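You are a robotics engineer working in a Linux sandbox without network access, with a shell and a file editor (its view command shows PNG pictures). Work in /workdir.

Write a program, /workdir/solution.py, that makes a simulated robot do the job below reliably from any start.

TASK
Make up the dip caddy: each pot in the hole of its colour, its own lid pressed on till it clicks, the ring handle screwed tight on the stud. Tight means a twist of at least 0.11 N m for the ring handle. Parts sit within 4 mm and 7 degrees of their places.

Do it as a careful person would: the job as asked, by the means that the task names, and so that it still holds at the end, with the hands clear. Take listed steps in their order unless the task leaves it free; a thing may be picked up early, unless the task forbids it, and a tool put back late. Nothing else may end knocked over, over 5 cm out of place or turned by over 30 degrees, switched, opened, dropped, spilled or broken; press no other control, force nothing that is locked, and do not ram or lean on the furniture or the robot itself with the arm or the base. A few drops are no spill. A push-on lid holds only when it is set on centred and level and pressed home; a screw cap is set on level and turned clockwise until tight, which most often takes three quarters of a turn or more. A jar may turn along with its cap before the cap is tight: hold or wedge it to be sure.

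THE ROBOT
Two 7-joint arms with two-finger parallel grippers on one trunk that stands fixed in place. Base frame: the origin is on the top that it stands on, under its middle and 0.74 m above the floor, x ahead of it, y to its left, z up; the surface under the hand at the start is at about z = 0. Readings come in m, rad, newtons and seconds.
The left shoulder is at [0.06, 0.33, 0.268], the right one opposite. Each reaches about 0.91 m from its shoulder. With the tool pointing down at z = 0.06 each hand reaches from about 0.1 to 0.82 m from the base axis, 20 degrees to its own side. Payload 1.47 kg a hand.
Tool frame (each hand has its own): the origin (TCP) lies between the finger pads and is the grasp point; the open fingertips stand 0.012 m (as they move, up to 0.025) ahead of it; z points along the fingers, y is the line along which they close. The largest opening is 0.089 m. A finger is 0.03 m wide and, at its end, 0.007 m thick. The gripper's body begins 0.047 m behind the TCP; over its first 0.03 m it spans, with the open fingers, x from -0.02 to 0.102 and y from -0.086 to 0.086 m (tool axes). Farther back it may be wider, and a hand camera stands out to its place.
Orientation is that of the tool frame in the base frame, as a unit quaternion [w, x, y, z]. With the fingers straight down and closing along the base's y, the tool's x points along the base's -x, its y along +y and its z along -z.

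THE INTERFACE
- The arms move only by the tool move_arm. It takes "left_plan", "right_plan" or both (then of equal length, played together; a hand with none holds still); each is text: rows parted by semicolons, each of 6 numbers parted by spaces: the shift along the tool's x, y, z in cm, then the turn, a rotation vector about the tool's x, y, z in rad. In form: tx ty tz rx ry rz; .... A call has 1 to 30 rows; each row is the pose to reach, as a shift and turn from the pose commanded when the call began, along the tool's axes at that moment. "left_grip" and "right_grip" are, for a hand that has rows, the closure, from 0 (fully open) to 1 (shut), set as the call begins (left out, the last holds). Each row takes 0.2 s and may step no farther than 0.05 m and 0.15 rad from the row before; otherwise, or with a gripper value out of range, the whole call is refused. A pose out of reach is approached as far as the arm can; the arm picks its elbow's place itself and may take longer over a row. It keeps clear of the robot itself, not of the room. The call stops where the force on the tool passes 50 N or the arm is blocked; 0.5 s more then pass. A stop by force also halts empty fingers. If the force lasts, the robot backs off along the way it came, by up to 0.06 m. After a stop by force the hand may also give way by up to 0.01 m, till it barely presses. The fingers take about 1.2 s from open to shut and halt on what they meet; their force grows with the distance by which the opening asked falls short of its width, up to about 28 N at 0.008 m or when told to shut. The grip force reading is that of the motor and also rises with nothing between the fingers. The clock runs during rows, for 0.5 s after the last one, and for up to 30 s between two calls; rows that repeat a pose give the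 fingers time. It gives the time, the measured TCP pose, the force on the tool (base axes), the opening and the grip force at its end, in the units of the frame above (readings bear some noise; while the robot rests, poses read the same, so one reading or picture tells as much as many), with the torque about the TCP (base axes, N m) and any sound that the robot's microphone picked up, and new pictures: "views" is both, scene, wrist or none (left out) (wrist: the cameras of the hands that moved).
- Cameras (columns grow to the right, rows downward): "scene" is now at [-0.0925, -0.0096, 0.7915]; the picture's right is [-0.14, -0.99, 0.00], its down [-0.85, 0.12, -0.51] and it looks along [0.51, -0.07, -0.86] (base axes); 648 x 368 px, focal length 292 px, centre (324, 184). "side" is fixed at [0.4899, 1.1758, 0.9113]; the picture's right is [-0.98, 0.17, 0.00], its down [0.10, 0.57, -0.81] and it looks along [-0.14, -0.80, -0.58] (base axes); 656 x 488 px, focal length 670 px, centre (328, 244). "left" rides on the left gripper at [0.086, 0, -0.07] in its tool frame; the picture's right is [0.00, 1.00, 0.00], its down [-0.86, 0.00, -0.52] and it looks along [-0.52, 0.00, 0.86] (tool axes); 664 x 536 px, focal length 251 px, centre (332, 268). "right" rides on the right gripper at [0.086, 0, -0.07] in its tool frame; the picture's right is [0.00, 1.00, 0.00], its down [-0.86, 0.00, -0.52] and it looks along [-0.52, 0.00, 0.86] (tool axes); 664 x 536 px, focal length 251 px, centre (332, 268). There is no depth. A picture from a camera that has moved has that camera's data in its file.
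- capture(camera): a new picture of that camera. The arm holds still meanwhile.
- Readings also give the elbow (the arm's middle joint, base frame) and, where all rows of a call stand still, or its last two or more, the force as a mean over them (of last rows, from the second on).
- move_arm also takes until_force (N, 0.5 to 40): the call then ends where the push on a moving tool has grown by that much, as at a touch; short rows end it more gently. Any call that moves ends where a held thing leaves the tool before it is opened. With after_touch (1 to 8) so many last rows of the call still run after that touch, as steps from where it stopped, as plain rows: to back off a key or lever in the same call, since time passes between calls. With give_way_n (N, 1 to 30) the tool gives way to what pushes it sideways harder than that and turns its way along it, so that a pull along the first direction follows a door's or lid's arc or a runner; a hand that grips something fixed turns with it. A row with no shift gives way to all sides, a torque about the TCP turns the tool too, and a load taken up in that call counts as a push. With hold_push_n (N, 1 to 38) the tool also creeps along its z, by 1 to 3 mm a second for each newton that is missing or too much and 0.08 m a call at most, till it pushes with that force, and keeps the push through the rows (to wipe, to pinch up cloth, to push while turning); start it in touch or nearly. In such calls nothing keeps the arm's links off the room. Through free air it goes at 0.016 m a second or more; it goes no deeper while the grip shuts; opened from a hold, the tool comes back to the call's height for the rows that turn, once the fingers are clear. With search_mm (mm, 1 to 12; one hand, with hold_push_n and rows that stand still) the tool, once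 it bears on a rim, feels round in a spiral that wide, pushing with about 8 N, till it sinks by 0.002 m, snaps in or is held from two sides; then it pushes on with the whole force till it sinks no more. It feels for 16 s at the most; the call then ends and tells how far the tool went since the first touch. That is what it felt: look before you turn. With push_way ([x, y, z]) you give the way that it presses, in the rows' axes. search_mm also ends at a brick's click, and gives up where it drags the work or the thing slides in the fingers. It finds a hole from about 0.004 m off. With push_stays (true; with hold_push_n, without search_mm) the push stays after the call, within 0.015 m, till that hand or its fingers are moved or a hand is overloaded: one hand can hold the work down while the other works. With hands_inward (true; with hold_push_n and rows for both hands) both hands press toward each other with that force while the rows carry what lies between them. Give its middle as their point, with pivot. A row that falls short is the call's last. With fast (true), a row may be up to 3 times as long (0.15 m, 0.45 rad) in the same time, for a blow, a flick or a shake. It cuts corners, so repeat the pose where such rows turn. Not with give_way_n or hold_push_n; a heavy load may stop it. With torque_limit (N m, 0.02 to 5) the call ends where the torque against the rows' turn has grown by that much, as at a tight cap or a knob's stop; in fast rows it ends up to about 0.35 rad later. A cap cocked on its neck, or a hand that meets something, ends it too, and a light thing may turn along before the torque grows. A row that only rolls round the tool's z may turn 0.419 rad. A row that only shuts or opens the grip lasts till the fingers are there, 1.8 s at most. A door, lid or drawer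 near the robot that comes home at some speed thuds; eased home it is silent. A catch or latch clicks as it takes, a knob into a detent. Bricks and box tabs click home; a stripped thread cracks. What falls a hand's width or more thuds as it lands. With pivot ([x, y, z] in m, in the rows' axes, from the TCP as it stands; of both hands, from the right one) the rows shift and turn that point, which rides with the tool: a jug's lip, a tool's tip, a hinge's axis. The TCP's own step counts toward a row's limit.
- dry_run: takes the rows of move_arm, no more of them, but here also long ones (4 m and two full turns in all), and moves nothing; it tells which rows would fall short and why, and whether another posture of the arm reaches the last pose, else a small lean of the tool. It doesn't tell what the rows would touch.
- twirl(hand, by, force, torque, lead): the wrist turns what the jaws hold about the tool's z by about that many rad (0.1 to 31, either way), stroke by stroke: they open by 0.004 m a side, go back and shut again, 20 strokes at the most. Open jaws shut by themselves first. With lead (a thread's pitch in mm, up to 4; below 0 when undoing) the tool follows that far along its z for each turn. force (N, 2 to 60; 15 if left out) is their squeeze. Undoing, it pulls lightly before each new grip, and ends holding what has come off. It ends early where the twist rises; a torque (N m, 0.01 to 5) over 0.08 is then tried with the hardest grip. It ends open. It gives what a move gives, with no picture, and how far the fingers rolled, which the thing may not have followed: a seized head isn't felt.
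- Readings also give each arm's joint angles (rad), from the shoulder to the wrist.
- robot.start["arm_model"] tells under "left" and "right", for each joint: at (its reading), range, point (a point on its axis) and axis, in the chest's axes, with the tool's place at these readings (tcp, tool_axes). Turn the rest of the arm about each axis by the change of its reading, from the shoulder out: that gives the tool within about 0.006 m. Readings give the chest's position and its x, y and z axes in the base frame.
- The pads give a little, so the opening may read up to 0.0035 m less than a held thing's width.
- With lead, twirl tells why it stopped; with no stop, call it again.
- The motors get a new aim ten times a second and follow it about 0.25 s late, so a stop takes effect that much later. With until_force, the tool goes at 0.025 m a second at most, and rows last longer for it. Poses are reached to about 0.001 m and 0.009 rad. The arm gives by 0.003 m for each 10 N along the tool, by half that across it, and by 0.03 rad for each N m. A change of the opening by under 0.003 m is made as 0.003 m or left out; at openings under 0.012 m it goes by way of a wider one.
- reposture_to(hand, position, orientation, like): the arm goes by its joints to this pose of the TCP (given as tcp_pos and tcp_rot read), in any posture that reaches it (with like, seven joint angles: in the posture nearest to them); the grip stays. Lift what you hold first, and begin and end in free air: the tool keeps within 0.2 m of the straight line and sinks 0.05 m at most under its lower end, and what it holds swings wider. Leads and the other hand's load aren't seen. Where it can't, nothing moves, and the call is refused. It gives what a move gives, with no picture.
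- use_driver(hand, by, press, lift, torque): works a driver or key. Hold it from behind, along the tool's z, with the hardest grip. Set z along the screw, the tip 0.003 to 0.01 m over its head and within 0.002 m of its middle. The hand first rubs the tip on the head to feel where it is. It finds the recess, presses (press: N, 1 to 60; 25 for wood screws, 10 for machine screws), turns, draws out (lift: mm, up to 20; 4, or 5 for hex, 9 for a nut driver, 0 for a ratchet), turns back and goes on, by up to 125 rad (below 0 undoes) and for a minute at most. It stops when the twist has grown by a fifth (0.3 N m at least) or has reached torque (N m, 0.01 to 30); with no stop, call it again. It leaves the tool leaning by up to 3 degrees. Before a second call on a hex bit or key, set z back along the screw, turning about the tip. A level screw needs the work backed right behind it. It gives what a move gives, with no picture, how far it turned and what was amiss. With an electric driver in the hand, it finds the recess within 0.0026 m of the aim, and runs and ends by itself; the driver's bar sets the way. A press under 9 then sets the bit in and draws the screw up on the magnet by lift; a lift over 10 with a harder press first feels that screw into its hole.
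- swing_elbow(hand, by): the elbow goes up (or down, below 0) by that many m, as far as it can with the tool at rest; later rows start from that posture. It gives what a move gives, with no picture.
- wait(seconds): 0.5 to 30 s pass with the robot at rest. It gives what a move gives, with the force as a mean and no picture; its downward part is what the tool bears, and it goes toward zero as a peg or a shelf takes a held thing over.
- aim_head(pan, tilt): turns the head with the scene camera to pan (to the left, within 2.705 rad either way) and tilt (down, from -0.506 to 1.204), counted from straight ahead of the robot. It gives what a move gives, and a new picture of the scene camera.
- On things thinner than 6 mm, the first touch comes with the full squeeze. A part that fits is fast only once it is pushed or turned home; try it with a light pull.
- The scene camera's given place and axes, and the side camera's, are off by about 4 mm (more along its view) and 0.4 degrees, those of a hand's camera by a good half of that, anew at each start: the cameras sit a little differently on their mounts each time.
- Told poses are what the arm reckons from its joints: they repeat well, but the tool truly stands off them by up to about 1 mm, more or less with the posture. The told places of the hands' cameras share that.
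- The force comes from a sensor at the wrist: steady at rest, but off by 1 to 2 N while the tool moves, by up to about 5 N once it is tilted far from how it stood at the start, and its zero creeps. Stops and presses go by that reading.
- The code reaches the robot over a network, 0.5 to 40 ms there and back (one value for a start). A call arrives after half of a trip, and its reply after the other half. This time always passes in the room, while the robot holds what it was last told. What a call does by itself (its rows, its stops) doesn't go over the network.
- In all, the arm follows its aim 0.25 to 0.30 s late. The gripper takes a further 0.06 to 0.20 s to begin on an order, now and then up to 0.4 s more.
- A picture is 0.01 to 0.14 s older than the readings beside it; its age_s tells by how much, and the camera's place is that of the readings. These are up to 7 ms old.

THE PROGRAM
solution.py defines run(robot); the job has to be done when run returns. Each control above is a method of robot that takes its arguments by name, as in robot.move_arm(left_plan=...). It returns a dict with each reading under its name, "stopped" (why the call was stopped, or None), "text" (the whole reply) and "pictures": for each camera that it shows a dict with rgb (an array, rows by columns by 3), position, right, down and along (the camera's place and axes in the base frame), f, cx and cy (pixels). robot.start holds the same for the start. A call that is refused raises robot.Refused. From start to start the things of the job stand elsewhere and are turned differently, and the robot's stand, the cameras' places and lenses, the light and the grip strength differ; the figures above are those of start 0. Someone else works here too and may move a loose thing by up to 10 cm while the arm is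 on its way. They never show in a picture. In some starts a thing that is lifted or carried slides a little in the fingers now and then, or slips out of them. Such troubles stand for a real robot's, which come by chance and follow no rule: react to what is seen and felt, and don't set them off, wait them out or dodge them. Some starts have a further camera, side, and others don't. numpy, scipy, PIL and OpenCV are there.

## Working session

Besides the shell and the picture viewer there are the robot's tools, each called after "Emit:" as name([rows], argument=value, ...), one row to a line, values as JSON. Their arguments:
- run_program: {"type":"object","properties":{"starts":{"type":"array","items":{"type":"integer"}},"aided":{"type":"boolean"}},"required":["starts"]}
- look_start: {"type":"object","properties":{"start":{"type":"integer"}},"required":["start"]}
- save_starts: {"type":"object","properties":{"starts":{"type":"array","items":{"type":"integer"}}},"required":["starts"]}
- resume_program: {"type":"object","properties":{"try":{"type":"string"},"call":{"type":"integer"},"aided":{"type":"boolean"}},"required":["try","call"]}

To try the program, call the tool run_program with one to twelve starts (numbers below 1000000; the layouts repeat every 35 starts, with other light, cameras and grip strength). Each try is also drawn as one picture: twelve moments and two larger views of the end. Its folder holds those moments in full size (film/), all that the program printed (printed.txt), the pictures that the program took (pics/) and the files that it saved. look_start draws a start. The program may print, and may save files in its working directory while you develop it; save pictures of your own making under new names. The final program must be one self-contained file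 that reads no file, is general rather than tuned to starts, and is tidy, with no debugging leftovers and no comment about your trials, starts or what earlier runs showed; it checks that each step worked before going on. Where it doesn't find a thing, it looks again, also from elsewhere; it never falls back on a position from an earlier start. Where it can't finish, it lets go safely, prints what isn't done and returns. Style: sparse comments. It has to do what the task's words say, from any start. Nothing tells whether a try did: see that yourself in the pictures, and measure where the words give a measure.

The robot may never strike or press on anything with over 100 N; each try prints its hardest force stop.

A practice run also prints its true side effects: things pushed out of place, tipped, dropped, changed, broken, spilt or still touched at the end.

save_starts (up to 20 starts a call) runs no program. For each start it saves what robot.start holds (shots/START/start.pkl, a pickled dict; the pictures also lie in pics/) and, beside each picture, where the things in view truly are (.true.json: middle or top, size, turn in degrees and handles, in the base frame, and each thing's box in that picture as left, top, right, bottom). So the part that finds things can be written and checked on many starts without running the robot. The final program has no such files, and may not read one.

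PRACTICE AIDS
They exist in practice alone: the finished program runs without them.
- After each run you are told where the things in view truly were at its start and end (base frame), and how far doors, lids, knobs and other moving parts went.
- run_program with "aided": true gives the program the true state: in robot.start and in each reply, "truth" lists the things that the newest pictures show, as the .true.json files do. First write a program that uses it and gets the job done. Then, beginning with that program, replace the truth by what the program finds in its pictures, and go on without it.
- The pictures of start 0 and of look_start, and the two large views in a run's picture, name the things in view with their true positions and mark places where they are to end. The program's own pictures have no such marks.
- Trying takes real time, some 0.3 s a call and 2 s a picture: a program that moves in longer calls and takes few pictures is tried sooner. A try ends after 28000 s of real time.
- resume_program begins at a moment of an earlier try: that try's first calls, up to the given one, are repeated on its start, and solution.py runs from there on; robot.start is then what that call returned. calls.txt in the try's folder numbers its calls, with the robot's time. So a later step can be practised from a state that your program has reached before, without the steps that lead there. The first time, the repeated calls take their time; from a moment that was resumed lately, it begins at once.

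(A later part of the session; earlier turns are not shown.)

```bash
cd /workdir; cat dev/src/y_debug.py dev/src/z_log.py; cat dev/vis.py; cat /tmp/res.py; ls runs/040_start1009/states; grep -n "" runs/040_start1009/dry.txt | awk 'NR<=400' | cut -c1-260 | sed -n 1,60p
```

```text
import time as _t
_T0 = _t.time()
def dbg(*a):
    with open("log.txt", "a") as f: print(*a, file=f)
def _trace(self, what, arm, v):
    dbg(f"   {self.link.readings['clock']:.0f} {what} {v:.4f} F {arm.read('force')} M {arm.read('moment')}")
Job.trace = _trace
def _note(self, trouble):
    dbg(f"TROUBLE {self.link.readings['clock']:.0f} s: {trouble}")
Job.note = _note
_grab = Job.grab
def _grab2(self, part, grasp):
    ok = _grab(self, part, grasp)
    p = grasp.arm.to_polar(grasp.state)
    dbg(f"{self.link.readings['clock']:.0f} took {part} {grasp.arm.name} r {p[0]:.2f} twist {np.degrees(p[3]):.0f} pitch {np.degrees(p[4]):.0f} w {grasp.arm.width} dry {Arm.dry} real {_t.time() - _T0:.0f}")
    return ok
Job.grab = _grab2
Arm.dry = 0
_reh = Arm.rehearse
def _rehearse(self, *paths):
    Arm.dry += 1
    o = _reh(self, *paths)
    if o:
        p = self.to_polar(paths[-1][-1])
        open("dry.txt", "a").write(f"{self.link.readings['clock']:.0f} {self.name} r {p[0]:.2f} b {np.degrees(p[1]):.0f} z {p[2]:.2f} tw {np.degrees(p[3]):.0f} p {np.degrees(p[4]):.0f} {o[29:]}\n")
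    return o
Arm.rehearse = _rehearse
_call = Link.call
def _call2(self, control, **a):
    try: r = _call(self, control, **a)
    except Trouble as t:
        dbg("   REFUSED", t, str(a)[:300]); raise
    for n in ("left", "right"):
        if f"{n}_plan" in a or a.get("hand") == n: open("moves.txt", "a").write(f"{r['clock']:.1f} {n} rows {a.get(n + '_plan', '').count(';') + 1} tcp {r[n + '_tcp_pos']} q {r[n + '_joint angles']} elbow {r[n + '_elbow']} F {r[n + '_force']} w {r[n + '_width']} {r['stopped'] or ''}\n")
    if r.get("heard") and r["heard"] != "snap" or (r.get("stopped") and "asked" not in r["stopped"]): dbg("   !!", self.readings["clock"], control, r.get("heard"), r.get("stopped"))
    return r
Link.call = _call2
_travel = Arm.travel
def _travel2(self, path, retrace=True):
    try: _travel(self, path, retrace)
    except Blocked as b:
        p = self.to_polar(path[-1]); dbg(f"   BLOCKED {self.link.readings['clock']:.0f} {b} goal r {p[0]:.2f} b {np.degrees(p[1]):.0f} z {p[2]:.2f} tw {np.degrees(p[3]):.0f} p {np.degrees(p[4]):.0f}"); raise
Arm.travel = _travel2
_feel = Arm.feel_load
def _feel2(self):
    if self.load and self.width < self.width_asked + 0.001:
        dbg("   LOST", self.load, self.position.round(3), self.width)
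    _feel(self)
Arm.feel_load = _feel2


import json, inspect
NAMES = dict(zip(COLOURS, "garlic hot herb almond gravy mustard".split()))
TRUTH = {}
def true_name(part):
    return "ring handle" if part.kind == "handle" else f"{part.colour} dip lid" if part.kind == "lid" else f"{NAMES[part.colour]} dip pot"
def true_foot(part):
    t = TRUTH.get(true_name(part))
    if t is None: return None
    c = np.array(t["centre"], float)
    if part.kind != "handle":
        return c - UP * part.height / 2
    if t["tilt"] > 45:
        ax = unit(np.radians(t["yaw"] - 90)) * np.cos(HANDLE_DROOP) - UP * np.sin(HANDLE_DROOP)
        return c - 0.063 * ax + UP * (0.0158 - 0.0177)
    return c - 0.063 * UP
def _err(part, foot):
    f = true_foot(part)
    return "" if f is None or foot is None else f"err {((foot - f) * 1e3).round(1)} tilt {TRUTH[true_name(part)]['tilt']}"
_call3 = Link.call
def _call4(self, control, **a):
    r = _call3(self, control, **a)
    if control == "capture":
        seen = {t["name"]: t for t in r.get("truth") or []}
        TRUTH.update(seen)
        st = inspect.stack()
        names = [f.function for f in st]
        part = next((f.frame.f_locals[k] for f in st for k in ("part", "pot", "lid", "handle") if isinstance(f.frame.f_locals.get(k), Part)), None)
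        arm = next((f.frame.f_locals["arm"] for f in st if "arm" in f.frame.f_locals), None) if a["camera"] != "scene" else None
        with open("meta.jsonl", "a") as f:
            f.write(json.dumps(dict(camera=a["camera"], tag=next(n for n in names if hasattr(Job, n) and n != "call").replace("view_caddy", "calibrate").replace("watch_caddy", "aim"), part=str(arm.load if arm and arm.load else part), held=bool(arm and arm.load), truth=TRUTH, seen=list(seen),
                readings={k: v for k, v in self.readings.items() if k.startswith(("left_", "right_", "clock"))})) + "\n")
    return r
Link.call = _call4
_look = Eyes.look
def _look2(self, arm):
    before = arm.load and arm.load_foot
    p = _look(self, arm)
    if arm.load: dbg(f"   load {arm.load} moved {((arm.load_foot - before) * 1e3).round(1)}", _err(arm.load, arm.position + arm.axes @ arm.load_foot))
    return p
Eyes.look = _look2
_find = Eyes.find
def _find2(self, part, picture):
    before = part.foot
    ok = _find(self, part, picture)
    dbg(f"   find {part} {ok}", part.foot.round(4) if ok else "", f"moved {((part.foot - before) * 1e3).round(1)}" if ok and before is not None else "", _err(part, part.foot) if ok else "")
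    return ok
Eyes.find = _find2
_stock = Eyes.take_stock
def _stock2(self, pictures):
    _stock(self, pictures)
    dbg(f"STOCK {self.link.readings['clock']:.0f} pics {len(pictures)} caddy {self.scene.caddy.round(4)} leaflet {None if self.scene.leaflet is None else self.scene.leaflet.round(3)} missing {[str(p) for p in self.scene.parts if p.foot is None]}")
    for p in self.scene.parts: dbg("     ", p, None if p.foot is None else p.foot.round(4), _err(p, p.foot))
    dbg("      holes", {k: tuple(map(float, v)) for k, v in self.scene.holes.items()}, "mounts", {k: (v * 1e3).round(1).tolist() for k, v in self.mounts.items()})
Eyes.take_stock = _stock2
_check = Eyes.check_caddy
def _check2(self, picture):
    a = self.anchor
    ok = _check(self, picture)
    if not ok: dbg("   WARN caddy gone?")
    if a is not self.anchor: dbg("   WARN anchor moved", ((self.anchor - a) * 1e3).round(1))
    t = TRUTH.get("black dip caddy")
    dbg("   caddy", ((self.scene.caddy - self.anchor) * 1e3).round(1), "" if t is None else f"err {((self.scene.caddy[:2] - t['centre'][:2]) * 1e3).round(1)}")
    return ok
Eyes.check_caddy = _check2
import pickle, os
_attempt = Job.attempt
def _attempt2(self, step, *parts):
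    if parts:
        r, self.link.robot = self.link.robot, None
        v, self.viewpoints = self.viewpoints, None
        self.link.readings.pop("pictures", None)
        os.makedirs("states", exist_ok=True)
        def flat(o): return {k: x for k, x in vars(o).items() if k not in ("link", "scene")}
        sc = self.scene
        pickle.dump(dict(parts=[vars(p) for p in sc.parts], scene={k: getattr(sc, k) for k in ("caddy", "holes", "leaflet")}, eyes=flat(self.eyes),
                         arms=[{k: x for k, x in flat(a).items() if k != "load"} for a in self.arms]),
                    open(f"states/{self.link.readings['clock']:06.1f}_{parts[0].colour}_{parts[0].kind}.pkl", "wb"))
        self.link.robot, self.viewpoints = r, v
    return _attempt(self, step, *parts)
Job.attempt = _attempt2
def restored(robot, file):
    job, s = Job(robot), pickle.load(open(file, "rb"))
    for p, v in zip(job.scene.parts, s["parts"]): vars(p).update(v)
    vars(job.scene).update(s["scene"]); vars(job.eyes).update(s["eyes"])
    for a, v in zip(job.arms, s["arms"]): vars(a).update(v)
    return job
import sys,warnings; sys.path.insert(0,'/workdir/dev')
from data import *
for _p in ('a_scene','b_vision','c_motion'): exec(compile(open(f'/workdir/dev/src/{_p}.py').read(),_p,'exec'))
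def tpose(m):
    t=m['truth']['black dip caddy']; return np.r_[t['centre'][:2],np.radians(t['yaw']+90)]
def hand(m):
    c=m['camera']; r=m['readings']; return np.array(r[c+'_tcp_pos']),Rot.from_quat(np.roll(r[c+'_tcp_rot'],-1)).as_matrix(),r[c+'_width']
def show(p,outs=(),scale=1):
    im=cv2.resize((np.nan_to_num(p.rgb,nan=.2)*170).clip(0,255).astype(np.uint8),None,fx=scale,fy=scale,interpolation=cv2.INTER_CUBIC)[...,::-1].copy()
    for o in outs:
        for u in p.project(o[:,:3]):
            if abs(u).max()<3000: cv2.circle(im,(int((u[0]+.5)*scale*8-4),int((u[1]+.5)*scale*8-4)),6,(255,0,255),-1,cv2.LINE_AA,3)
    return im
def load(m,mount=np.zeros(6)):
    p=Picture(m['camera'],pic(m['file']),mount)
    if m['camera']=='scene': return p
    P,R,w=hand(m); return p.without(P+hand_solids(w)@R.T)
def tfoot(m,name=None):
    part=name or m['part']; t=m['truth'][tn(part)]; k=part.split()[-1]; c=np.array(t['centre'],float)
    if k!='handle': return c-UP*(POT_H if k=='pot' else LID_H)/2
    if t['tilt']>45:
        ax=unit(np.radians(t['yaw']-90))*np.cos(HANDLE_DROOP)-UP*np.sin(HANDLE_DROOP); return c-.063*ax+UP*(.0158-.0177)
    return c-.063*UP
def crop(p,outs,centre,half=45,scale=3):
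    u=p.project(centre); im=cv2.copyMakeBorder(show(p,outs,scale),600,600,600,600,0); x,y=(u*scale).clip(-300,2300).astype(int)+600; h=half*scale
    return cv2.resize(im[y-h:y+h,x-h:x+h],(2*h,2*h))
def sheet(ims,cols,out='/workdir/dev/m.jpg'):
    ims=list(ims)+[ims[0]*0]*(-len(ims)%cols); cv2.imwrite(out,np.vstack([np.hstack(ims[i:i+cols]) for i in range(0,len(ims),cols)]),[cv2.IMWRITE_JPEG_QUALITY,88])
import pickle,time
np.set_printoptions(suppress=True,linewidth=160)
MOUNTS=pickle.load(open('/workdir/dev/mounts.pkl','rb'))
def cal(m): return load(m,MOUNTS.get((m['file'].split('/pics')[0],m['camera']),np.zeros(6)))
import ast
def mounts(d):
    l=[l for l in open(d+'/log.txt') if 'mounts' in l][-1]; return {k:np.array(v)/1e3 for k,v in ast.literal_eval(l.split('mounts')[1].strip()).items()}
def at(d,clock):
    M=metas(d); m=min(M,key=lambda m:abs(m['readings']['clock']-clock)); return m,load(m,mounts(d)[m['camera']])


def run(robot):
    job = restored(robot, "/workdir/runs/034_start134/states/0667.8_ring_handle.pkl")
    job.work_through(job.mount_handle, [job.scene.handle])
    for arm in job.arms:
        job.attempt(arm.park)
    print(job.scene.handle.done)
0088.4_white_pot.pkl
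0132.4_red_pot.pkl
0157.9_green_pot.pkl
0181.5_orange_pot.pkl
0203.7_brown_pot.pkl
0225.7_yellow_pot.pkl
0253.9_white_lid.pkl
0298.2_red_lid.pkl
0332.1_green_lid.pkl
0369.9_orange_lid.pkl
0405.5_brown_lid.pkl
0438.5_yellow_lid.pkl
0509.7_ring_handle.pkl
0509.7_yellow_lid.pkl
1:332 right r 0.14 b -5 z 0.03 tw 5 p -12 row 4 (row 4: the arm would meet the robot's body; short by 0.038 m and 0.0 rad; another posture of the arm reaches the last pose)
2:332 right r 0.14 b -5 z 0.03 tw 5 p -12 row 4 (row 4: the arm would meet the robot's body; short by 0.035 m and 0.0 rad; another posture of the arm reaches the last pose)
3:332 right r 0.14 b -5 z 0.03 tw 5 p -12 row 5 (row 5: the arm would meet the robot's body; short by 0.047 m and 0.0 rad; another posture of the arm reaches the last pose)
4:332 right r 0.14 b -5 z 0.03 tw 5 p -12 row 6 (row 6: the arm would meet the robot's body; short by 0.055 m and 0.0 rad; another posture of the arm reaches the last pose)
5:332 right r 0.14 b -4 z 0.03 tw -11 p -12 row 4 (row 4: the arm would meet the robot's body; short by 0.039 m and 0.0 rad; another posture of the arm reaches the last pose)
6:332 right r 0.14 b -4 z 0.03 tw -11 p -12 row 4 (row 4: the arm would meet the robot's body; short by 0.034 m and 0.0 rad; another posture of the arm reaches the last pose)
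7:332 right r 0.14 b -4 z 0.03 tw -11 p -12 row 5 (row 5: the arm would meet the robot's body; short by 0.048 m and 0.0 rad; another posture of the arm reaches the last pose)
8:332 right r 0.14 b -4 z 0.03 tw -11 p -12 row 6 (row 6: the arm would meet the robot's body; short by 0.056 m and 0.0 rad; another posture of the arm reaches the last pose)
9:332 right r 0.14 b -5 z 0.03 tw 20 p -12 row 4 (row 4: the arm would meet the robot's body; short by 0.04 m and 0.0 rad; another posture of the arm reaches the last pose)
10:332 right r 0.14 b -5 z 0.03 tw 20 p -12 row 4 (row 4: the arm would meet the robot's body; short by 0.053 m and 0.0 rad; another posture of the arm reaches the last pose)
11:332 right r 0.14 b -5 z 0.03 tw 20 p -12 row 5 (row 5: the arm would meet the robot's body; short by 0.047 m and 0.0 rad; another posture of the arm reaches the last pose)
12:332 right r 0.14 b -5 z 0.03 tw 20 p -12 row 6 (row 6: the arm would meet the robot's body; short by 0.058 m and 0.0 rad; another posture of the arm reaches the last pose)
13:438 right r 0.14 b 108 z 0.03 tw -3 p -12 row 2, 3, 4 (row 2: joint 1, 2 at its end (1 is at the shoulder); short by 0.069 m and 0.227 rad; another posture of the arm reaches the last pose)
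14:438 right r 0.14 b 108 z 0.03 tw -3 p -12 row 3, 4, 5 (row 3: joint 1, 2 at its end (1 is at the shoulder); short by 0.022 m and 0.07 rad; another posture of the arm reaches the last pose)
15:438 right r 0.14 b 108 z 0.03 tw -3 p -12 row 5, 6 (row 5: joint 1, 2 at its end (1 is at the shoulder); short by 0.135 m and 0.0 rad; another posture of the arm reaches the last pose)
16:438 right r 0.14 b 108 z 0.03 tw -3 p -12 row 6, 7 (row 6: joint 1, 2 at its end (1 is at the shoulder); short by 0.063 m and 0.0 rad; another posture of the arm reaches the last pose)
17:438 right r 0.14 b 108 z 0.03 tw 12 p -12 row 3, 4, 5 (row 3: joint 1, 2 at its end (1 is at the shoulder); short by 0.029 m and 0.122 rad; another posture of the arm reaches the last pose)
18:438 right r 0.14 b 108 z 0.03 tw 12 p -12 row 5, 6 (row 5: joint 1, 2 at its end (1 is at the shoulder); short by 0.146 m and 0.0 rad; another posture of the arm reaches the last pose)
19:438 right r 0.14 b 108 z 0.03 tw 12 p -12 row 6, 7 (row 6: joint 1, 2 at its end (1 is at the shoulder); short by 0.075 m and 0.0 rad; another posture of the arm reaches the last pose)
20:438 right r 0.14 b 108 z 0.03 tw 12 p -24 row 6, 7 (row 6: joint 1, 2 at its end (1 is at the shoulder); short by 0.086 m and 0.0 rad; another posture of the arm reaches the last pose)
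21:438 right r 0.14 b 108 z 0.03 tw -18 p -24 row 4, 5 (row 4: joint 1, 2 at its end (1 is at the shoulder); short by 0.034 m and 0.105 rad; another posture of the arm reaches the last pose)
22:438 right r 0.14 b 108 z 0.03 tw -18 p -24 row 5, 6 (row 5: joint 1, 2 at its end (1 is at the shoulder); short by 0.109 m and 0.0 rad; another posture of the arm reaches the last pose)
23:438 right r 0.14 b 108 z 0.03 tw -18 p -24 row 6, 7 (row 6: joint 1, 2 at its end (1 is at the shoulder); short by 0.038 m and 0.0 rad; another posture of the arm reaches the last pose)
24:438 right r 0.14 b 108 z 0.03 tw -3 p -24 row 5, 6 (row 5: joint 1, 2 at its end (1 is at the shoulder); short by 0.134 m and 0.0 rad; another posture of the arm reaches the last pose)
25:438 right r 0.14 b 108 z 0.03 tw -3 p -24 row 6, 7 (row 6: joint 1, 2 at its end (1 is at the shoulder); short by 0.062 m and 0.0 rad; another posture of the arm reaches the last pose)
26:438 right r 0.14 b 108 z 0.03 tw 27 p -24 row 6, 7 (row 6: joint 1, 2 at its end (1 is at the shoulder); short by 0.108 m and 0.0 rad; another posture of the arm reaches the last pose)
27:438 right r 0.14 b 109 z 0.03 tw -34 p -24 row 4, 5 (row 4: joint 1, 2 at its end (1 is at the shoulder); short by 0.01 m and 0.017 rad; another posture of the arm reaches the last pose)
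28:438 right r 0.14 b 109 z 0.03 tw -34 p -24 row 5, 6 (row 5: joint 1, 2 at its end (1 is at the shoulder); short by 0.085 m and 0.0 rad; another posture of the arm reaches the last pose)
29:438 right r 0.14 b 109 z 0.03 tw -34 p -24 row 6, 7 (row 6: joint 1, 2 at its end (1 is at the shoulder); short by 0.014 m and 0.0 rad; another posture of the arm reaches the last pose)
30:438 right r 0.14 b 109 z 0.03 tw -34 p -24 row 7, 8 (row 7: joint 1, 2 at its end (1 is at the shoulder); short by 0.014 m and 0.0 rad; another posture of the arm reaches the last pose)
31:438 right r 0.14 b 109 z 0.03 tw -49 p -24 row 5 (row 5: joint 1, 2 at its end (1 is at the shoulder); short by 0.13 m and 0.0 rad; another posture of the arm reaches the last pose)
32:438 right r 0.14 b 109 z 0.03 tw -49 p -24 row 5, 6 (row 5: joint 1, 2 at its end (1 is at the shoulder); short by 0.063 m and 0.0 rad; another posture of the arm reaches the last pose)
33:438 right r 0.14 b 109 z 0.03 tw -49 p -24 row 6 (row 6: joint 1, 2 at its end (1 is at the shoulder); short by 0.13 m and 0.0 rad; another posture of the arm reaches the last pose)
34:438 right r 0.14 b 109 z 0.03 tw -49 p -24 row 7 (row 7: joint 1, 2 at its end (1 is at the shoulder); short by 0.13 m and 0.0 rad; another posture of the arm reaches the last pose)
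35:438 right r 0.14 b 109 z 0.03 tw -64 p -24 row 5 (row 5: joint 1, 2 at its end (1 is at the shoulder); short by 0.114 m and 0.0 rad; another posture of the arm reaches the last pose)
36:438 right r 0.14 b 109 z 0.03 tw -64 p -24 row 5, 6 (row 5: joint 1, 2 at its end (1 is at the shoulder); short by 0.047 m and 0.0 rad; another posture of the arm reaches the last pose)
37:438 right r 0.14 b 109 z 0.03 tw -64 p -24 row 7 (row 7: joint 1, 2 at its end (1 is at the shoulder); short by 0.113 m and 0.0 rad; another posture of the arm reaches the last pose)
38:438 right r 0.14 b 109 z 0.03 tw -64 p -24 row 6, 7 (row 6: joint 1, 2 at its end (1 is at the shoulder); short by 0.047 m and 0.0 rad; another posture of the arm reaches the last pose)
39:438 right r 0.14 b 109 z 0.03 tw 116 p 24 row 4, 5, 6, 7 (row 4: joint 1, 2 at its end (1 is at the shoulder); short by 0.022 m and 0.192 rad; another posture of the arm reaches the last pose)
40:438 right r 0.14 b 109 z 0.03 tw 116 p 24 row 5, 6, 7 (row 5: joint 1, 7 at its end (1 is at the shoulder); short by 0.042 m and 0.454 rad; another posture of the arm reaches the last pose)
41:438 right r 0.14 b 109 z 0.03 tw 116 p 24 row 5, 6, 7 (row 5: joint 1, 7 at its end (1 is at the shoulder); short by 0.04 m and 0.436 rad; another posture of the arm reaches the last pose)
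42:438 right r 0.14 b 109 z 0.03 tw 116 p 24 row 5, 6, 7, 8 (row 5: joint 1, 7 at its end (1 is at the shoulder); short by 0.033 m and 0.349 rad; another posture of the arm reaches the last pose)
43:438 right r 0.14 b 108 z 0.03 tw -108 p 24 row 3, 4, 5 (row 3: joint 1, 2 at its end (1 is at the shoulder); short by 0.113 m and 0.314 rad; another posture of the arm reaches the last pose)
44:438 right r 0.14 b 108 z 0.03 tw -108 p 24 row 2, 3, 4, 5 (row 2: joint 1, 2 at its end (1 is at the shoulder); short by 0.1 m and 0.419 rad; another posture of the arm reaches the last pose)
45:438 right r 0.14 b 108 z 0.03 tw -108 p 24 row 3, 4, 5, 6 (row 3: joint 1, 2 at its end (1 is at the shoulder); short by 0.093 m and 0.384 rad; another posture of the arm reaches the last pose)
46:438 right r 0.14 b 108 z 0.03 tw -108 p 24 row 3, 4, 5, 6 (row 3: joint 1, 2 at its end (1 is at the shoulder); short by 0.056 m and 0.157 rad; another posture of the arm reaches the last pose)
47:438 right r 0.14 b 108 z 0.03 tw -123 p 24 row 2, 3, 4 (row 2: joint 1, 2 at its end (1 is at the shoulder); short by 0.101 m and 0.349 rad; another posture of the arm reaches the last pose)
48:438 right r 0.14 b 108 z 0.03 tw -123 p 24 row 3, 4, 5, 6 (row 3: joint 1, 2 at its end (1 is at the shoulder); short by 0.053 m and 0.175 rad; another posture of the arm reaches the last pose)
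49:438 right r 0.14 b 108 z 0.03 tw -123 p 24 row 5, 6 (row 5: joint 1, 2 at its end (1 is at the shoulder); short by 0.141 m and 0.0 rad; another posture of the arm reaches the last pose)
50:438 right r 0.14 b 108 z 0.03 tw -123 p 24 row 4, 5, 6, 7 (row 4: joint 1, 2 at its end (1 is at the shoulder); short by 0.072 m and 0.384 rad; another posture of the arm reaches the last pose)
51:438 right r 0.14 b 109 z 0.03 tw 131 p 24 row 5, 6, 7 (row 5: joint 1, 2, 7 at its end (1 is at the shoulder); short by 0.036 m and 0.401 rad; another posture of the arm reaches the last pose)
52:438 right r 0.14 b 109 z 0.03 tw 131 p 24 row 5, 6, 7 (row 5: joint 1, 7 at its end (1 is at the shoulder); short by 0.036 m and 0.401 rad; another posture of the arm reaches the last pose)
53:438 right r 0.14 b 109 z 0.03 tw 131 p 24 row 5, 6, 7 (row 5: joint 1, 7 at its end (1 is at the shoulder); short by 0.033 m and 0.384 rad; another posture of the arm reaches the last pose)
54:438 right r 0.14 b 109 z 0.03 tw 131 p 24 row 5, 6, 7, 8 (row 5: joint 1, 7 at its end (1 is at the shoulder); short by 0.029 m and 0.332 rad; another posture of the arm reaches the last pose)
55:438 right r 0.14 b 109 z 0.03 tw -109 p 36 row 3, 4, 5 (row 3: joint 1, 2 at its end (1 is at the shoulder); short by 0.135 m and 0.419 rad; another posture of the arm reaches the last pose)
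56:438 right r 0.14 b 109 z 0.03 tw -109 p 36 row 2, 3, 4, 5 (row 2: joint 1, 2 at its end (1 is at the shoulder); short by 0.095 m and 0.436 rad; another posture of the arm reaches the last pose)
57:438 right r 0.14 b 109 z 0.03 tw -109 p 36 row 3, 4, 5, 6 (row 3: joint 1, 2 at its end (1 is at the shoulder); short by 0.088 m and 0.401 rad; another posture of the arm reaches the last pose)
58:438 right r 0.14 b 109 z 0.03 tw -109 p 36 row 3, 4, 5, 6 (row 3: joint 1, 2 at its end (1 is at the shoulder); short by 0.088 m and 0.262 rad; another posture of the arm reaches the last pose)
59:438 right r 0.14 b 107 z 0.03 tw 118 p 36 row 5, 6, 7 (row 5: joint 1, 7 at its end (1 is at the shoulder); short by 0.045 m and 0.489 rad; another posture of the arm reaches the last pose)
60:438 right r 0.14 b 107 z 0.03 tw 118 p 36 row 5, 6, 7 (row 5: joint 1, 7 at its end (1 is at the shoulder); short by 0.043 m and 0.471 rad; another posture of the arm reaches the last pose)
```

```bash
cd /workdir; awk '$1>=430 && $1<=575' runs/040_start1009/moves.txt | cut -c1-220
```

```text
430.7 right rows 1 tcp [0.2878, -0.0272, 0.1106] q [2.611, 0.744, -1.733, 2.471, 0.888, 1.035, -0.524] elbow [-0.079, -0.188, 0.4899] F [-0.1, -0.4, -0.2] w 0.0165 
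433.9 right rows 15 tcp [0.2873, -0.026, 0.0758] q [2.524, 0.721, -1.587, 2.489, 0.956, 0.937, -0.552] elbow [-0.0669, -0.1758, 0.4891] F [-0.2, -0.2, 0.5] w 0.0165 stopped in row 14 (right hand): the force on the tool c
434.7 right rows 1 tcp [0.287, -0.0257, 0.0756] q [2.527, 0.721, -1.587, 2.491, 0.958, 0.934, -0.552] elbow [-0.0669, -0.1758, 0.4891] F [-0.1, -0.4, 4.4] w 0.0165 
435.5 right rows 1 tcp [0.2878, -0.0253, 0.0753] q [2.522, 0.719, -1.583, 2.489, 0.96, 0.934, -0.552] elbow [-0.066, -0.1751, 0.489] F [-2.0, -1.7, 12.1] w 0.0165 
436.2 right rows 1 tcp [0.288, -0.0251, 0.075] q [2.519, 0.719, -1.58, 2.487, 0.96, 0.932, -0.552] elbow [-0.066, -0.1751, 0.489] F [-2.9, -2.4, 16.9] w 0.0168 
437.0 right rows 1 tcp [0.2878, -0.0253, 0.074] q [2.519, 0.717, -1.578, 2.489, 0.962, 0.929, -0.553] elbow [-0.066, -0.1751, 0.489] F [-2.7, -2.1, 19.6] w 0.0168 
437.8 right rows 1 tcp [0.2868, -0.0263, 0.0766] q [2.531, 0.717, -1.592, 2.492, 0.953, 0.935, -0.548] elbow [-0.0671, -0.1771, 0.49] F [0.1, -0.2, -0.1] w 0.0165 
438.5 right rows 1 tcp [0.2871, -0.0268, 0.1108] q [2.615, 0.73, -1.733, 2.47, 0.873, 1.028, -0.513] elbow [-0.0768, -0.1901, 0.4921] F [-0.5, -0.3, -0.1] w 0.0165 
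453.9 right rows 27 tcp [0.2446, -0.8037, 0.2679] q [1.011, -0.19, -2.131, 1.794, -0.166, 1.25, 0.136] elbow [0.0541, -0.424, 0.5501] F [-0.2, -0.1, -0.1] w 0.0165 
455.8 right rows 3 tcp [0.1489, -0.8414, 0.2693] q [0.932, -0.222, -2.241, 1.742, -0.187, 1.269, 0.14] elbow [0.0361, -0.4319, 0.547] F [0.0, 0.0, -0.1] w 0.0165 
489.5 right rows 1 tcp [0.1474, -0.8424, 0.2694] q [0.932, -0.225, -2.243, 1.738, -0.188, 1.271, 0.14] elbow [0.035, -0.433, 0.546] F [0.0, 0.1, -0.1] w 0.07 
495.5 right rows 27 tcp [0.0885, -0.1379, 0.1124] q [3.068, 1.548, -1.948, 2.724, 0.998, 1.984, -0.658] elbow [-0.2279, -0.26, 0.294] F [0.3, 0.4, -0.1] w 0.07 
496.4 right rows 4 tcp [0.0537, -0.1587, 0.1041] q [3.063, 2.056, -1.953, 2.726, 1.054, 2.435, -0.942] elbow [-0.204, -0.2602, 0.149] F [0.0, 0.2, -0.1] w 0.07 
497.8 right rows 27 tcp [0.1472, -0.1245, 0.1269] q [2.66, 1.724, -1.981, 2.606, 1.047, 2.164, -0.784] elbow [-0.1771, -0.152, 0.2439] F [-0.2, 0.1, 0.0] w 0.07 
499.2 right rows 16 tcp [0.1508, -0.2728, 0.156] q [2.515, 1.765, -2.274, 2.908, 0.656, 2.075, -0.817] elbow [-0.155, -0.1252, 0.2451] F [0.2, 0.0, -0.2] w 0.07 
509.7 left rows 1 tcp [0.1471, 0.8421, 0.2694] q [-1.311, 0.148, -0.103, 1.742, 0.023, 1.257, -0.017] elbow [0.079, 0.4229, 0.55] F [0.6, 0.9, 0.7] w 0.06 
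555.5 right rows 1 tcp [0.1507, -0.2729, 0.1568] q [2.515, 1.768, -2.279, 2.908, 0.651, 2.075, -0.817] elbow [-0.155, -0.1249, 0.2441] F [0.1, 0.0, -0.2] w 0.046 
560.8 right rows 24 tcp [0.3894, -0.4682, 0.0899] q [2.121, -0.693, -2.314, 1.824, -0.431, 1.724, -2.927] elbow [0.2051, -0.4931, 0.4711] F [0.3, 0.0, -0.3] w 0.046 
566.1 right rows 19 tcp [0.3891, -0.4665, 0.0302] q [2.121, -0.852, -2.32, 1.817, -0.532, 1.653, -2.848] elbow [0.22, -0.5181, 0.4339] F [0.2, 0.2, 0.1] w 0.046 
567.9 right rows 1 tcp [0.389, -0.4665, 0.0302] q [2.119, -0.852, -2.32, 1.819, -0.532, 1.653, -2.848] elbow [0.22, -0.5181, 0.4339] F [0.2, 0.2, 0.0] w 0.008 
569.0 right rows 3 tcp [0.3901, -0.4667, 0.0909] q [2.077, -0.73, -2.253, 1.817, -0.457, 1.747, -2.885] elbow [0.2021, -0.503, 0.465] F [0.3, 0.2, -0.7] w 0.008 
```

```bash
cd /workdir; awk '$1>=490' runs/040_start1009/dry.txt | cut -c1-240 | awk '{k=$1" "$2; c[k]++; if (c[k]<=14) print}' ; awk '{print $1,$2}' runs/040_start1009/dry.txt | uniq -c; awk '$1>=438 && $1<490' runs/040_start1009/dry.txt | grep left | head -5 | cut -c1-240
```

```text
499 right r 0.14 b 108 z 0.03 tw 42 p -24 row 2, 3, 4, 5 (row 2: joint 1, 2 at its end (1 is at the shoulder); short by 0.005 m and 0.052 rad; another posture of the arm reaches the last pose)
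499 right r 0.14 b 108 z 0.03 tw 42 p -24 row 3, 4, 5 (row 3: joint 1, 2 at its end (1 is at the shoulder); short by 0.042 m and 0.559 rad; another posture of the arm reaches the last pose)
499 right r 0.14 b 108 z 0.03 tw 42 p -24 row 3, 4, 5 (row 3: joint 1, 2 at its end (1 is at the shoulder); short by 0.028 m and 0.384 rad; another posture of the arm reaches the last pose)
499 right r 0.14 b 108 z 0.03 tw 42 p -24 row 1, 2, 3, 4, 5, 6 (row 1: the arm would meet the robot's body; short by 0.089 m and 0.559 rad; another posture of the arm reaches the last pose)
499 right r 0.14 b 109 z 0.03 tw -49 p -24 row 1, 2, 3 (row 1: joint 1, 2 at its end (1 is at the shoulder); short by 0.006 m and 0.017 rad; another posture of the arm reaches the last pose)
499 right r 0.14 b 109 z 0.03 tw -49 p -24 row 1, 2, 3 (row 1: the arm would meet the robot's body; short by 0.116 m and 0.576 rad; another posture of the arm reaches the last pose)
499 right r 0.14 b 109 z 0.03 tw -49 p -24 row 1, 2, 3 (row 1: the arm would meet the robot's body; short by 0.117 m and 0.593 rad; another posture of the arm reaches the last pose)
499 right r 0.14 b 109 z 0.03 tw -49 p -24 row 1, 2, 3, 4 (row 1: the arm would meet the robot's body; short by 0.144 m and 0.593 rad; another posture of the arm reaches the last pose)
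499 right r 0.14 b 108 z 0.03 tw 57 p -24 row 3, 4, 5, 6 (row 3: joint 1, 2 at its end (1 is at the shoulder); short by 0.042 m and 0.576 rad; another posture of the arm reaches the last pose)
499 right r 0.14 b 108 z 0.03 tw 57 p -24 row 3, 4, 5, 6 (row 3: joint 1, 2 at its end (1 is at the shoulder); short by 0.035 m and 0.506 rad; another posture of the arm reaches the last pose)
499 right r 0.14 b 108 z 0.03 tw 57 p -24 row 3, 4, 5, 6 (row 3: joint 1, 2 at its end (1 is at the shoulder); short by 0.021 m and 0.297 rad; another posture of the arm reaches the last pose)
499 right r 0.14 b 108 z 0.03 tw 57 p -24 row 1, 2, 3, 4, 5, 6, 7 (row 1: the arm would meet the robot's body; short by 0.088 m and 0.559 rad; another posture of the arm reaches the last pose)
499 right r 0.14 b 109 z 0.03 tw 116 p 24 row 1, 2, 3, 4, 5, 6, 7, 8, 9, 10 (row 1: the arm would meet the robot's body; short by 0.147 m and 0.052 rad; another posture of the arm reaches the last pose)
499 right r 0.14 b 109 z 0.03 tw 116 p 24 row 1, 7, 8, 9, 10, 11 (row 1: the arm would meet the robot's body; short by 0.081 m and 0.07 rad; another posture of the arm reaches the last pose)
510 right r 0.14 b 108 z 0.03 tw 12 p -12 row 2, 3, 4 (row 2: joint 1, 2 at its end (1 is at the shoulder); short by 0.03 m and 0.297 rad; another posture of the arm reaches the last pose)
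510 right r 0.14 b 108 z 0.03 tw 12 p -12 row 2, 3, 4 (row 2: joint 1, 2 at its end (1 is at the shoulder); short by 0.019 m and 0.192 rad; another posture of the arm reaches the last pose)
510 right r 0.14 b 108 z 0.03 tw 12 p -12 row 3, 4 (row 3: joint 1, 2 at its end (1 is at the shoulder); short by 0.056 m and 0.576 rad; another posture of the arm reaches the last pose)
510 right r 0.14 b 108 z 0.03 tw 12 p -12 row 1, 2, 3, 4, 5 (row 1: the arm would meet the robot's body; short by 0.095 m and 0.593 rad; another posture of the arm reaches the last pose)
510 right r 0.14 b 108 z 0.03 tw 12 p -24 row 2, 3, 4 (row 2: joint 1, 2 at its end (1 is at the shoulder); short by 0.02 m and 0.192 rad; another posture of the arm reaches the last pose)
510 right r 0.14 b 108 z 0.03 tw 12 p -24 row 2, 3, 4 (row 2: joint 1, 2 at its end (1 is at the shoulder); short by 0.01 m and 0.105 rad; another posture of the arm reaches the last pose)
510 right r 0.14 b 108 z 0.03 tw 12 p -24 row 3, 4 (row 3: joint 1, 2 at its end (1 is at the shoulder); short by 0.049 m and 0.506 rad; another posture of the arm reaches the last pose)
510 right r 0.14 b 108 z 0.03 tw 12 p -24 row 1, 2, 3, 4, 5 (row 1: the arm would meet the robot's body; short by 0.094 m and 0.576 rad; another posture of the arm reaches the last pose)
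510 right r 0.14 b 108 z 0.03 tw 27 p -24 row 2, 3, 4, 5 (row 2: joint 1, 2 at its end (1 is at the shoulder); short by 0.012 m and 0.14 rad; another posture of the arm reaches the last pose)
510 right r 0.14 b 108 z 0.03 tw 27 p -24 row 2, 3, 4, 5 (row 2: joint 1, 2 at its end (1 is at the shoulder); short by 0.004 m and 0.035 rad; another posture of the arm reaches the last pose)
510 right r 0.14 b 108 z 0.03 tw 27 p -24 row 3, 4, 5 (row 3: joint 1, 2 at its end (1 is at the shoulder); short by 0.037 m and 0.436 rad; another posture of the arm reaches the last pose)
510 right r 0.14 b 108 z 0.03 tw 27 p -24 row 1, 2, 3, 4, 5, 6 (row 1: the arm would meet the robot's body; short by 0.09 m and 0.576 rad; another posture of the arm reaches the last pose)
510 right r 0.14 b 108 z 0.03 tw 42 p -24 row 2, 3, 4, 5 (row 2: joint 1, 2 at its end (1 is at the shoulder); short by 0.005 m and 0.052 rad; another posture of the arm reaches the last pose)
510 right r 0.14 b 108 z 0.03 tw 42 p -24 row 3, 4, 5 (row 3: joint 1, 2 at its end (1 is at the shoulder); short by 0.043 m and 0.559 rad; another posture of the arm reaches the last pose)
     12 332 right
    147 438 right
     26 456 left
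     81 499 right
    543 510 right
456 left r 0.53 b -95 z 0.02 tw 65 p 0 ow 11, 12 (row 11: the arm would meet the other arm; short by 0.024 m and 0.0 rad; another posture of the arm reaches the last pose)
456 left r 0.53 b -95 z 0.02 tw 65 p 0 ow 11, 12, 13 (row 11: the arm would meet the other arm; short by 0.036 m and 0.0 rad; another posture of the arm reaches the last pose)
456 left r 0.53 b -95 z 0.02 tw 65 p 0 ow 12, 13, 14 (row 12: the arm would meet the other arm; short by 0.025 m and 0.0 rad; another posture of the arm reaches the last pose)
456 left r 0.53 b -95 z 0.02 tw 65 p 0 ow 11, 12, 13 (row 11: the arm would meet the other arm; short by 0.026 m and 0.0 rad; another posture of the arm reaches the last pose)
456 left r 0.53 b -95 z 0.02 tw -70 p 0 ow 12, 13, 14 (row 12: the arm would meet the other arm; short by 0.027 m and 0.0 rad; no clear posture reaches the last pose from here; it does with the tool turned by [-0.244, -0.07, 0.0] rad about 
```

```bash
cd /workdir; cat runs/040_start1009/moves.txt | awk '{print $1,$2,$3,$4,$6,$7,$8,$10,$11,$12,$13,$14,$15,$16}' | awk '$2=="right"' | awk 'NR%4==0' | cut -c1-150 | head -70; grep -n "reposture" runs/040_start1009/calls.txt | head
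```

```text
32.1 right rows 25 [0.2269, -0.1185, 0.3615] [2.517, 1.365, -2.611, 2.306, 0.803, 1.981, -0.991]
42.1 right rows 8 [0.1485, -0.8421, 0.2708] [0.995, -0.204, -2.32, 1.74, -0.155, 1.265, 0.108]
62.6 right rows 15 [0.2095, -0.0028, 0.1709] [2.717, 1.354, -1.974, 2.41, 1.126, 1.662, 0.81]
268.2 right rows 12 [0.2043, -0.4441, 0.0852] [1.592, 1.007, -2.142, 2.955, 0.794, 1.288, -0.546]
280.2 right rows 15 [0.1968, -0.1115, 0.1166] [2.84, 1.168, -1.929, 2.653, 0.923, 1.52, -0.78]
288.8 right rows 2 [0.2009, -0.1093, 0.1109] [3.004, 1.255, -1.991, 2.815, 1.077, 1.398, -0.798]
295.9 right rows 1 [0.2024, -0.1077, 0.0754] [2.985, 1.218, -1.845, 2.843, 1.208, 1.307, -0.822]
300.3 right rows 1 [0.2011, -0.1088, 0.1107] [3.004, 1.248, -1.993, 2.813, 1.073, 1.393, -0.796]
310.8 right rows 3 [0.3, -0.3197, 0.0831] [2.215, 1.082, -2.002, 2.93, 1.052, 1.18, -0.723]
321.5 right rows 1 [0.1981, -0.0297, 0.1038] [2.882, 1.176, -1.819, 2.599, 1.157, 1.358, -0.414]
329.1 right rows 1 [0.1978, -0.0288, 0.0756] [2.861, 1.168, -1.721, 2.615, 1.236, 1.299, -0.429]
332.1 right rows 1 [0.1982, -0.029, 0.1121] [2.89, 1.162, -1.845, 2.59, 1.127, 1.361, -0.401]
344.2 right rows 1 [0.2004, -0.3417, 0.0278] [2.04, 0.812, -1.794, 2.967, 0.848, 1.161, -0.691]
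356.3 right rows 1 [0.1956, 0.0491, 0.0683] [2.297, 0.859, -1.279, 2.021, 0.773, 1.442, -0.442]
364.4 right rows 15 [0.1964, 0.0511, 0.0756] [2.709, 0.768, -1.515, 2.395, 0.988, 0.988, -0.529]
367.5 right rows 1 [0.1977, 0.052, 0.0751] [2.7, 0.766, -1.508, 2.393, 0.99, 0.981, -0.531]
372.2 right rows 1 [0.1965, 0.0503, 0.1112] [2.798, 0.756, -1.648, 2.381, 0.897, 1.052, -0.48]
383.6 right rows 3 [0.3912, -0.3381, 0.0836] [1.909, 0.56, -1.866, 2.669, 0.763, 0.819, -0.592]
394.4 right rows 1 [0.287, -0.1052, 0.104] [2.7, 0.84, -1.904, 2.67, 0.941, 1.066, -0.625]
402.4 right rows 1 [0.2878, -0.1048, 0.0757] [2.634, 0.792, -1.777, 2.681, 1.0, 0.974, -0.653]
405.5 right rows 1 [0.2872, -0.1057, 0.1116] [2.717, 0.857, -1.934, 2.669, 0.925, 1.084, -0.618]
416.3 right rows 1 [0.3545, -0.2183, 0.0234] [2.056, 0.445, -1.522, 2.74, 0.906, 0.571, -1.07]
426.2 right rows 1 [0.2869, -0.0269, 0.0639] [2.499, 0.735, -1.541, 2.498, 1.004, 0.915, -0.578]
433.9 right rows 15 [0.2873, -0.026, 0.0758] [2.524, 0.721, -1.587, 2.489, 0.956, 0.937, -0.552]
437.0 right rows 1 [0.2878, -0.0253, 0.074] [2.519, 0.717, -1.578, 2.489, 0.962, 0.929, -0.553]
455.8 right rows 3 [0.1489, -0.8414, 0.2693] [0.932, -0.222, -2.241, 1.742, -0.187, 1.269, 0.14]
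497.8 right rows 27 [0.1472, -0.1245, 0.1269] [2.66, 1.724, -1.981, 2.606, 1.047, 2.164, -0.784]
566.1 right rows 19 [0.3891, -0.4665, 0.0302] [2.121, -0.852, -2.32, 1.817, -0.532, 1.653, -2.848]
580.9 right rows 25 [0.3163, 0.1784, 0.105] [1.265, 0.632, -0.552, 1.777, 1.234, 1.342, 0.81]
589.1 right rows 1 [0.3181, 0.1774, 0.165] [1.271, 0.518, -0.567, 1.765, 1.152, 1.375, 0.913]
600.6 right rows 3 [0.304, 0.1897, 0.1861] [1.595, 0.435, -0.559, 1.66, 0.251, 1.117, 0.11]
614.5 right rows 17 [0.2426, -0.0272, 0.1686] [1.588, -0.368, -0.543, 2.538, -0.23, 0.937, -0.386]
620.7 right rows 1 [0.2419, -0.0275, 0.1557] [1.583, -0.342, -0.543, 2.559, -0.225, 0.894, -0.386]
628.6 right rows 1 [0.2422, -0.0275, 0.1522] [1.182, -0.293, -0.155, 2.573, -0.052, 0.857, 1.607]
634.5 right rows 1 [0.2415, -0.0275, 0.1545] [1.655, -0.354, -0.611, 2.56, -0.262, 0.895, -1.36]
644.3 right rows 9 [0.2417, -0.0266, 0.1523] [1.532, -0.325, -0.49, 2.566, -0.206, 0.874, -1.4]
653.6 right rows 1 [0.2418, -0.028, 0.1522] [0.988, -0.288, 0.04, 2.569, 0.016, 0.862, 1.562]
659.5 right rows 1 [0.2417, -0.0278, 0.1527] [1.429, -0.316, -0.396, 2.569, -0.152, 0.869, -1.44]
669.6 right rows 9 [0.242, -0.0268, 0.1507] [1.306, -0.291, -0.274, 2.566, -0.099, 0.864, -1.487]
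678.8 right rows 1 [0.2423, -0.0285, 0.152] [0.806, -0.297, 0.218, 2.571, 0.084, 0.862, 1.508]
684.9 right rows 1 [0.2418, -0.0276, 0.1521] [1.22, -0.295, -0.19, 2.573, -0.066, 0.859, -1.515]
694.5 right rows 9 [0.2415, -0.0275, 0.1517] [1.161, -0.291, -0.129, 2.573, -0.049, 0.857, -1.532]
699.9 right rows 2 [0.242, -0.0281, 0.1504] [1.037, -0.288, -0.009, 2.576, -0.003, 0.853, -0.791]
703.7 right rows 2 [0.242, -0.0282, 0.1503] [1.03, -0.288, 0.0, 2.576, -0.002, 0.853, -0.744]
707.6 right rows 2 [0.242, -0.0282, 0.1503] [1.021, -0.288, 0.007, 2.576, 0.002, 0.853, -0.696]
711.5 right rows 2 [0.2419, -0.0282, 0.1503] [1.014, -0.288, 0.014, 2.576, 0.003, 0.853, -0.651]
715.3 right rows 2 [0.2419, -0.0282, 0.1503] [1.007, -0.288, 0.021, 2.576, 0.007, 0.853, -0.606]
719.2 right rows 2 [0.2419, -0.0282, 0.1503] [1.002, -0.288, 0.028, 2.576, 0.009, 0.853, -0.567]
728.9 right rows 2 [0.1486, -0.8419, 0.2704] [-0.414, 0.286, -1.115, 1.74, 0.267, 1.281, -0.194]
553:553 509.7 s reposture_to
```

```bash
cd /workdir; grep "b -80" runs/040_start1009/dry.txt | head -14 | cut -c1-250; grep -h "BLOCKED\|no way out" runs/03[2-9]*/log.txt runs/040*/log.txt | cut -c1-170 | sort | uniq -c | sort -rn | head -30; sed -n 545,556p runs/040_start1009/calls.txt | cut -c1-200
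```

```text
499 right r 0.52 b -80 z 0.27 tw 0 p 0 row 1 (row 1: the arm would meet the robot's body; short by 0.098 m and 0.314 rad; another posture of the arm reaches the last pose)
499 right r 0.52 b -80 z 0.27 tw 0 p 0 row 1 (row 1: the arm would meet the robot's body; short by 0.098 m and 0.314 rad; another posture of the arm reaches the last pose)
499 right r 0.52 b -80 z 0.27 tw 0 p 0 row 1 (row 1: the arm would meet the robot's body; short by 0.095 m and 0.262 rad; another posture of the arm reaches the last pose)
499 right r 0.52 b -80 z 0.27 tw 0 p 0 row 1, 2 (row 1: the arm would meet the robot's body; short by 0.147 m and 0.052 rad; another posture of the arm reaches the last pose)
499 right r 0.42 b -80 z 0.27 tw 0 p 0 row 1 (row 1: the arm would meet the robot's body; short by 0.099 m and 0.367 rad; another posture of the arm reaches the last pose)
499 right r 0.42 b -80 z 0.27 tw 0 p 0 row 1 (row 1: the arm would meet the robot's body; short by 0.099 m and 0.367 rad; another posture of the arm reaches the last pose)
499 right r 0.42 b -80 z 0.27 tw 0 p 0 row 1 (row 1: the arm would meet the robot's body; short by 0.096 m and 0.314 rad; another posture of the arm reaches the last pose)
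499 right r 0.42 b -80 z 0.27 tw 0 p 0 row 1, 2 (row 1: the arm would meet the robot's body; short by 0.147 m and 0.052 rad; another posture of the arm reaches the last pose)
499 right r 0.32 b -80 z 0.27 tw 0 p 0 row 1 (row 1: the arm would meet the robot's body; short by 0.079 m and 0.367 rad; another posture of the arm reaches the last pose)
499 right r 0.32 b -80 z 0.27 tw 0 p 0 row 1 (row 1: the arm would meet the robot's body; short by 0.08 m and 0.367 rad; another posture of the arm reaches the last pose)
499 right r 0.32 b -80 z 0.27 tw 0 p 0 row 1 (row 1: the arm would meet the robot's body; short by 0.098 m and 0.367 rad; another posture of the arm reaches the last pose)
499 right r 0.32 b -80 z 0.27 tw 0 p 0 row 1 (row 1: the arm would meet the robot's body; short by 0.1 m and 0.349 rad; another posture of the arm reaches the last pose)
510 right r 0.52 b -80 z 0.27 tw 0 p 0 row 1 (row 1: the arm would meet the robot's body; short by 0.098 m and 0.314 rad; another posture of the arm reaches the last pose)
510 right r 0.52 b -80 z 0.27 tw 0 p 0 row 1 (row 1: the arm would meet the robot's body; short by 0.098 m and 0.314 rad; another posture of the arm reaches the last pose)
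      5 TROUBLE 510 s: the right arm finds no way out to its side
      1    BLOCKED 499 the right hand did not get there: it fell short goal r 0.14 b 109 z 0.09 tw -34 p -24
      1    BLOCKED 376 the left hand did not get there: it fell short goal r 0.45 b -95 z 0.08 tw 5 p 0
      1    BLOCKED 324 the left hand did not get there: it fell short goal r 0.23 b -8 z 0.09 tw 9 p -11
545 506.2 s dry_run
546 506.3 s dry_run
547 506.3 s dry_run
548 506.4 s dry_run
549 506.4 s dry_run
550 506.5 s dry_run
551 506.5 s dry_run
552 506.6 s dry_run
553 509.7 s reposture_to
554 510.2 s dry_run
555 510.2 s dry_run
556 510.3 s dry_run
```

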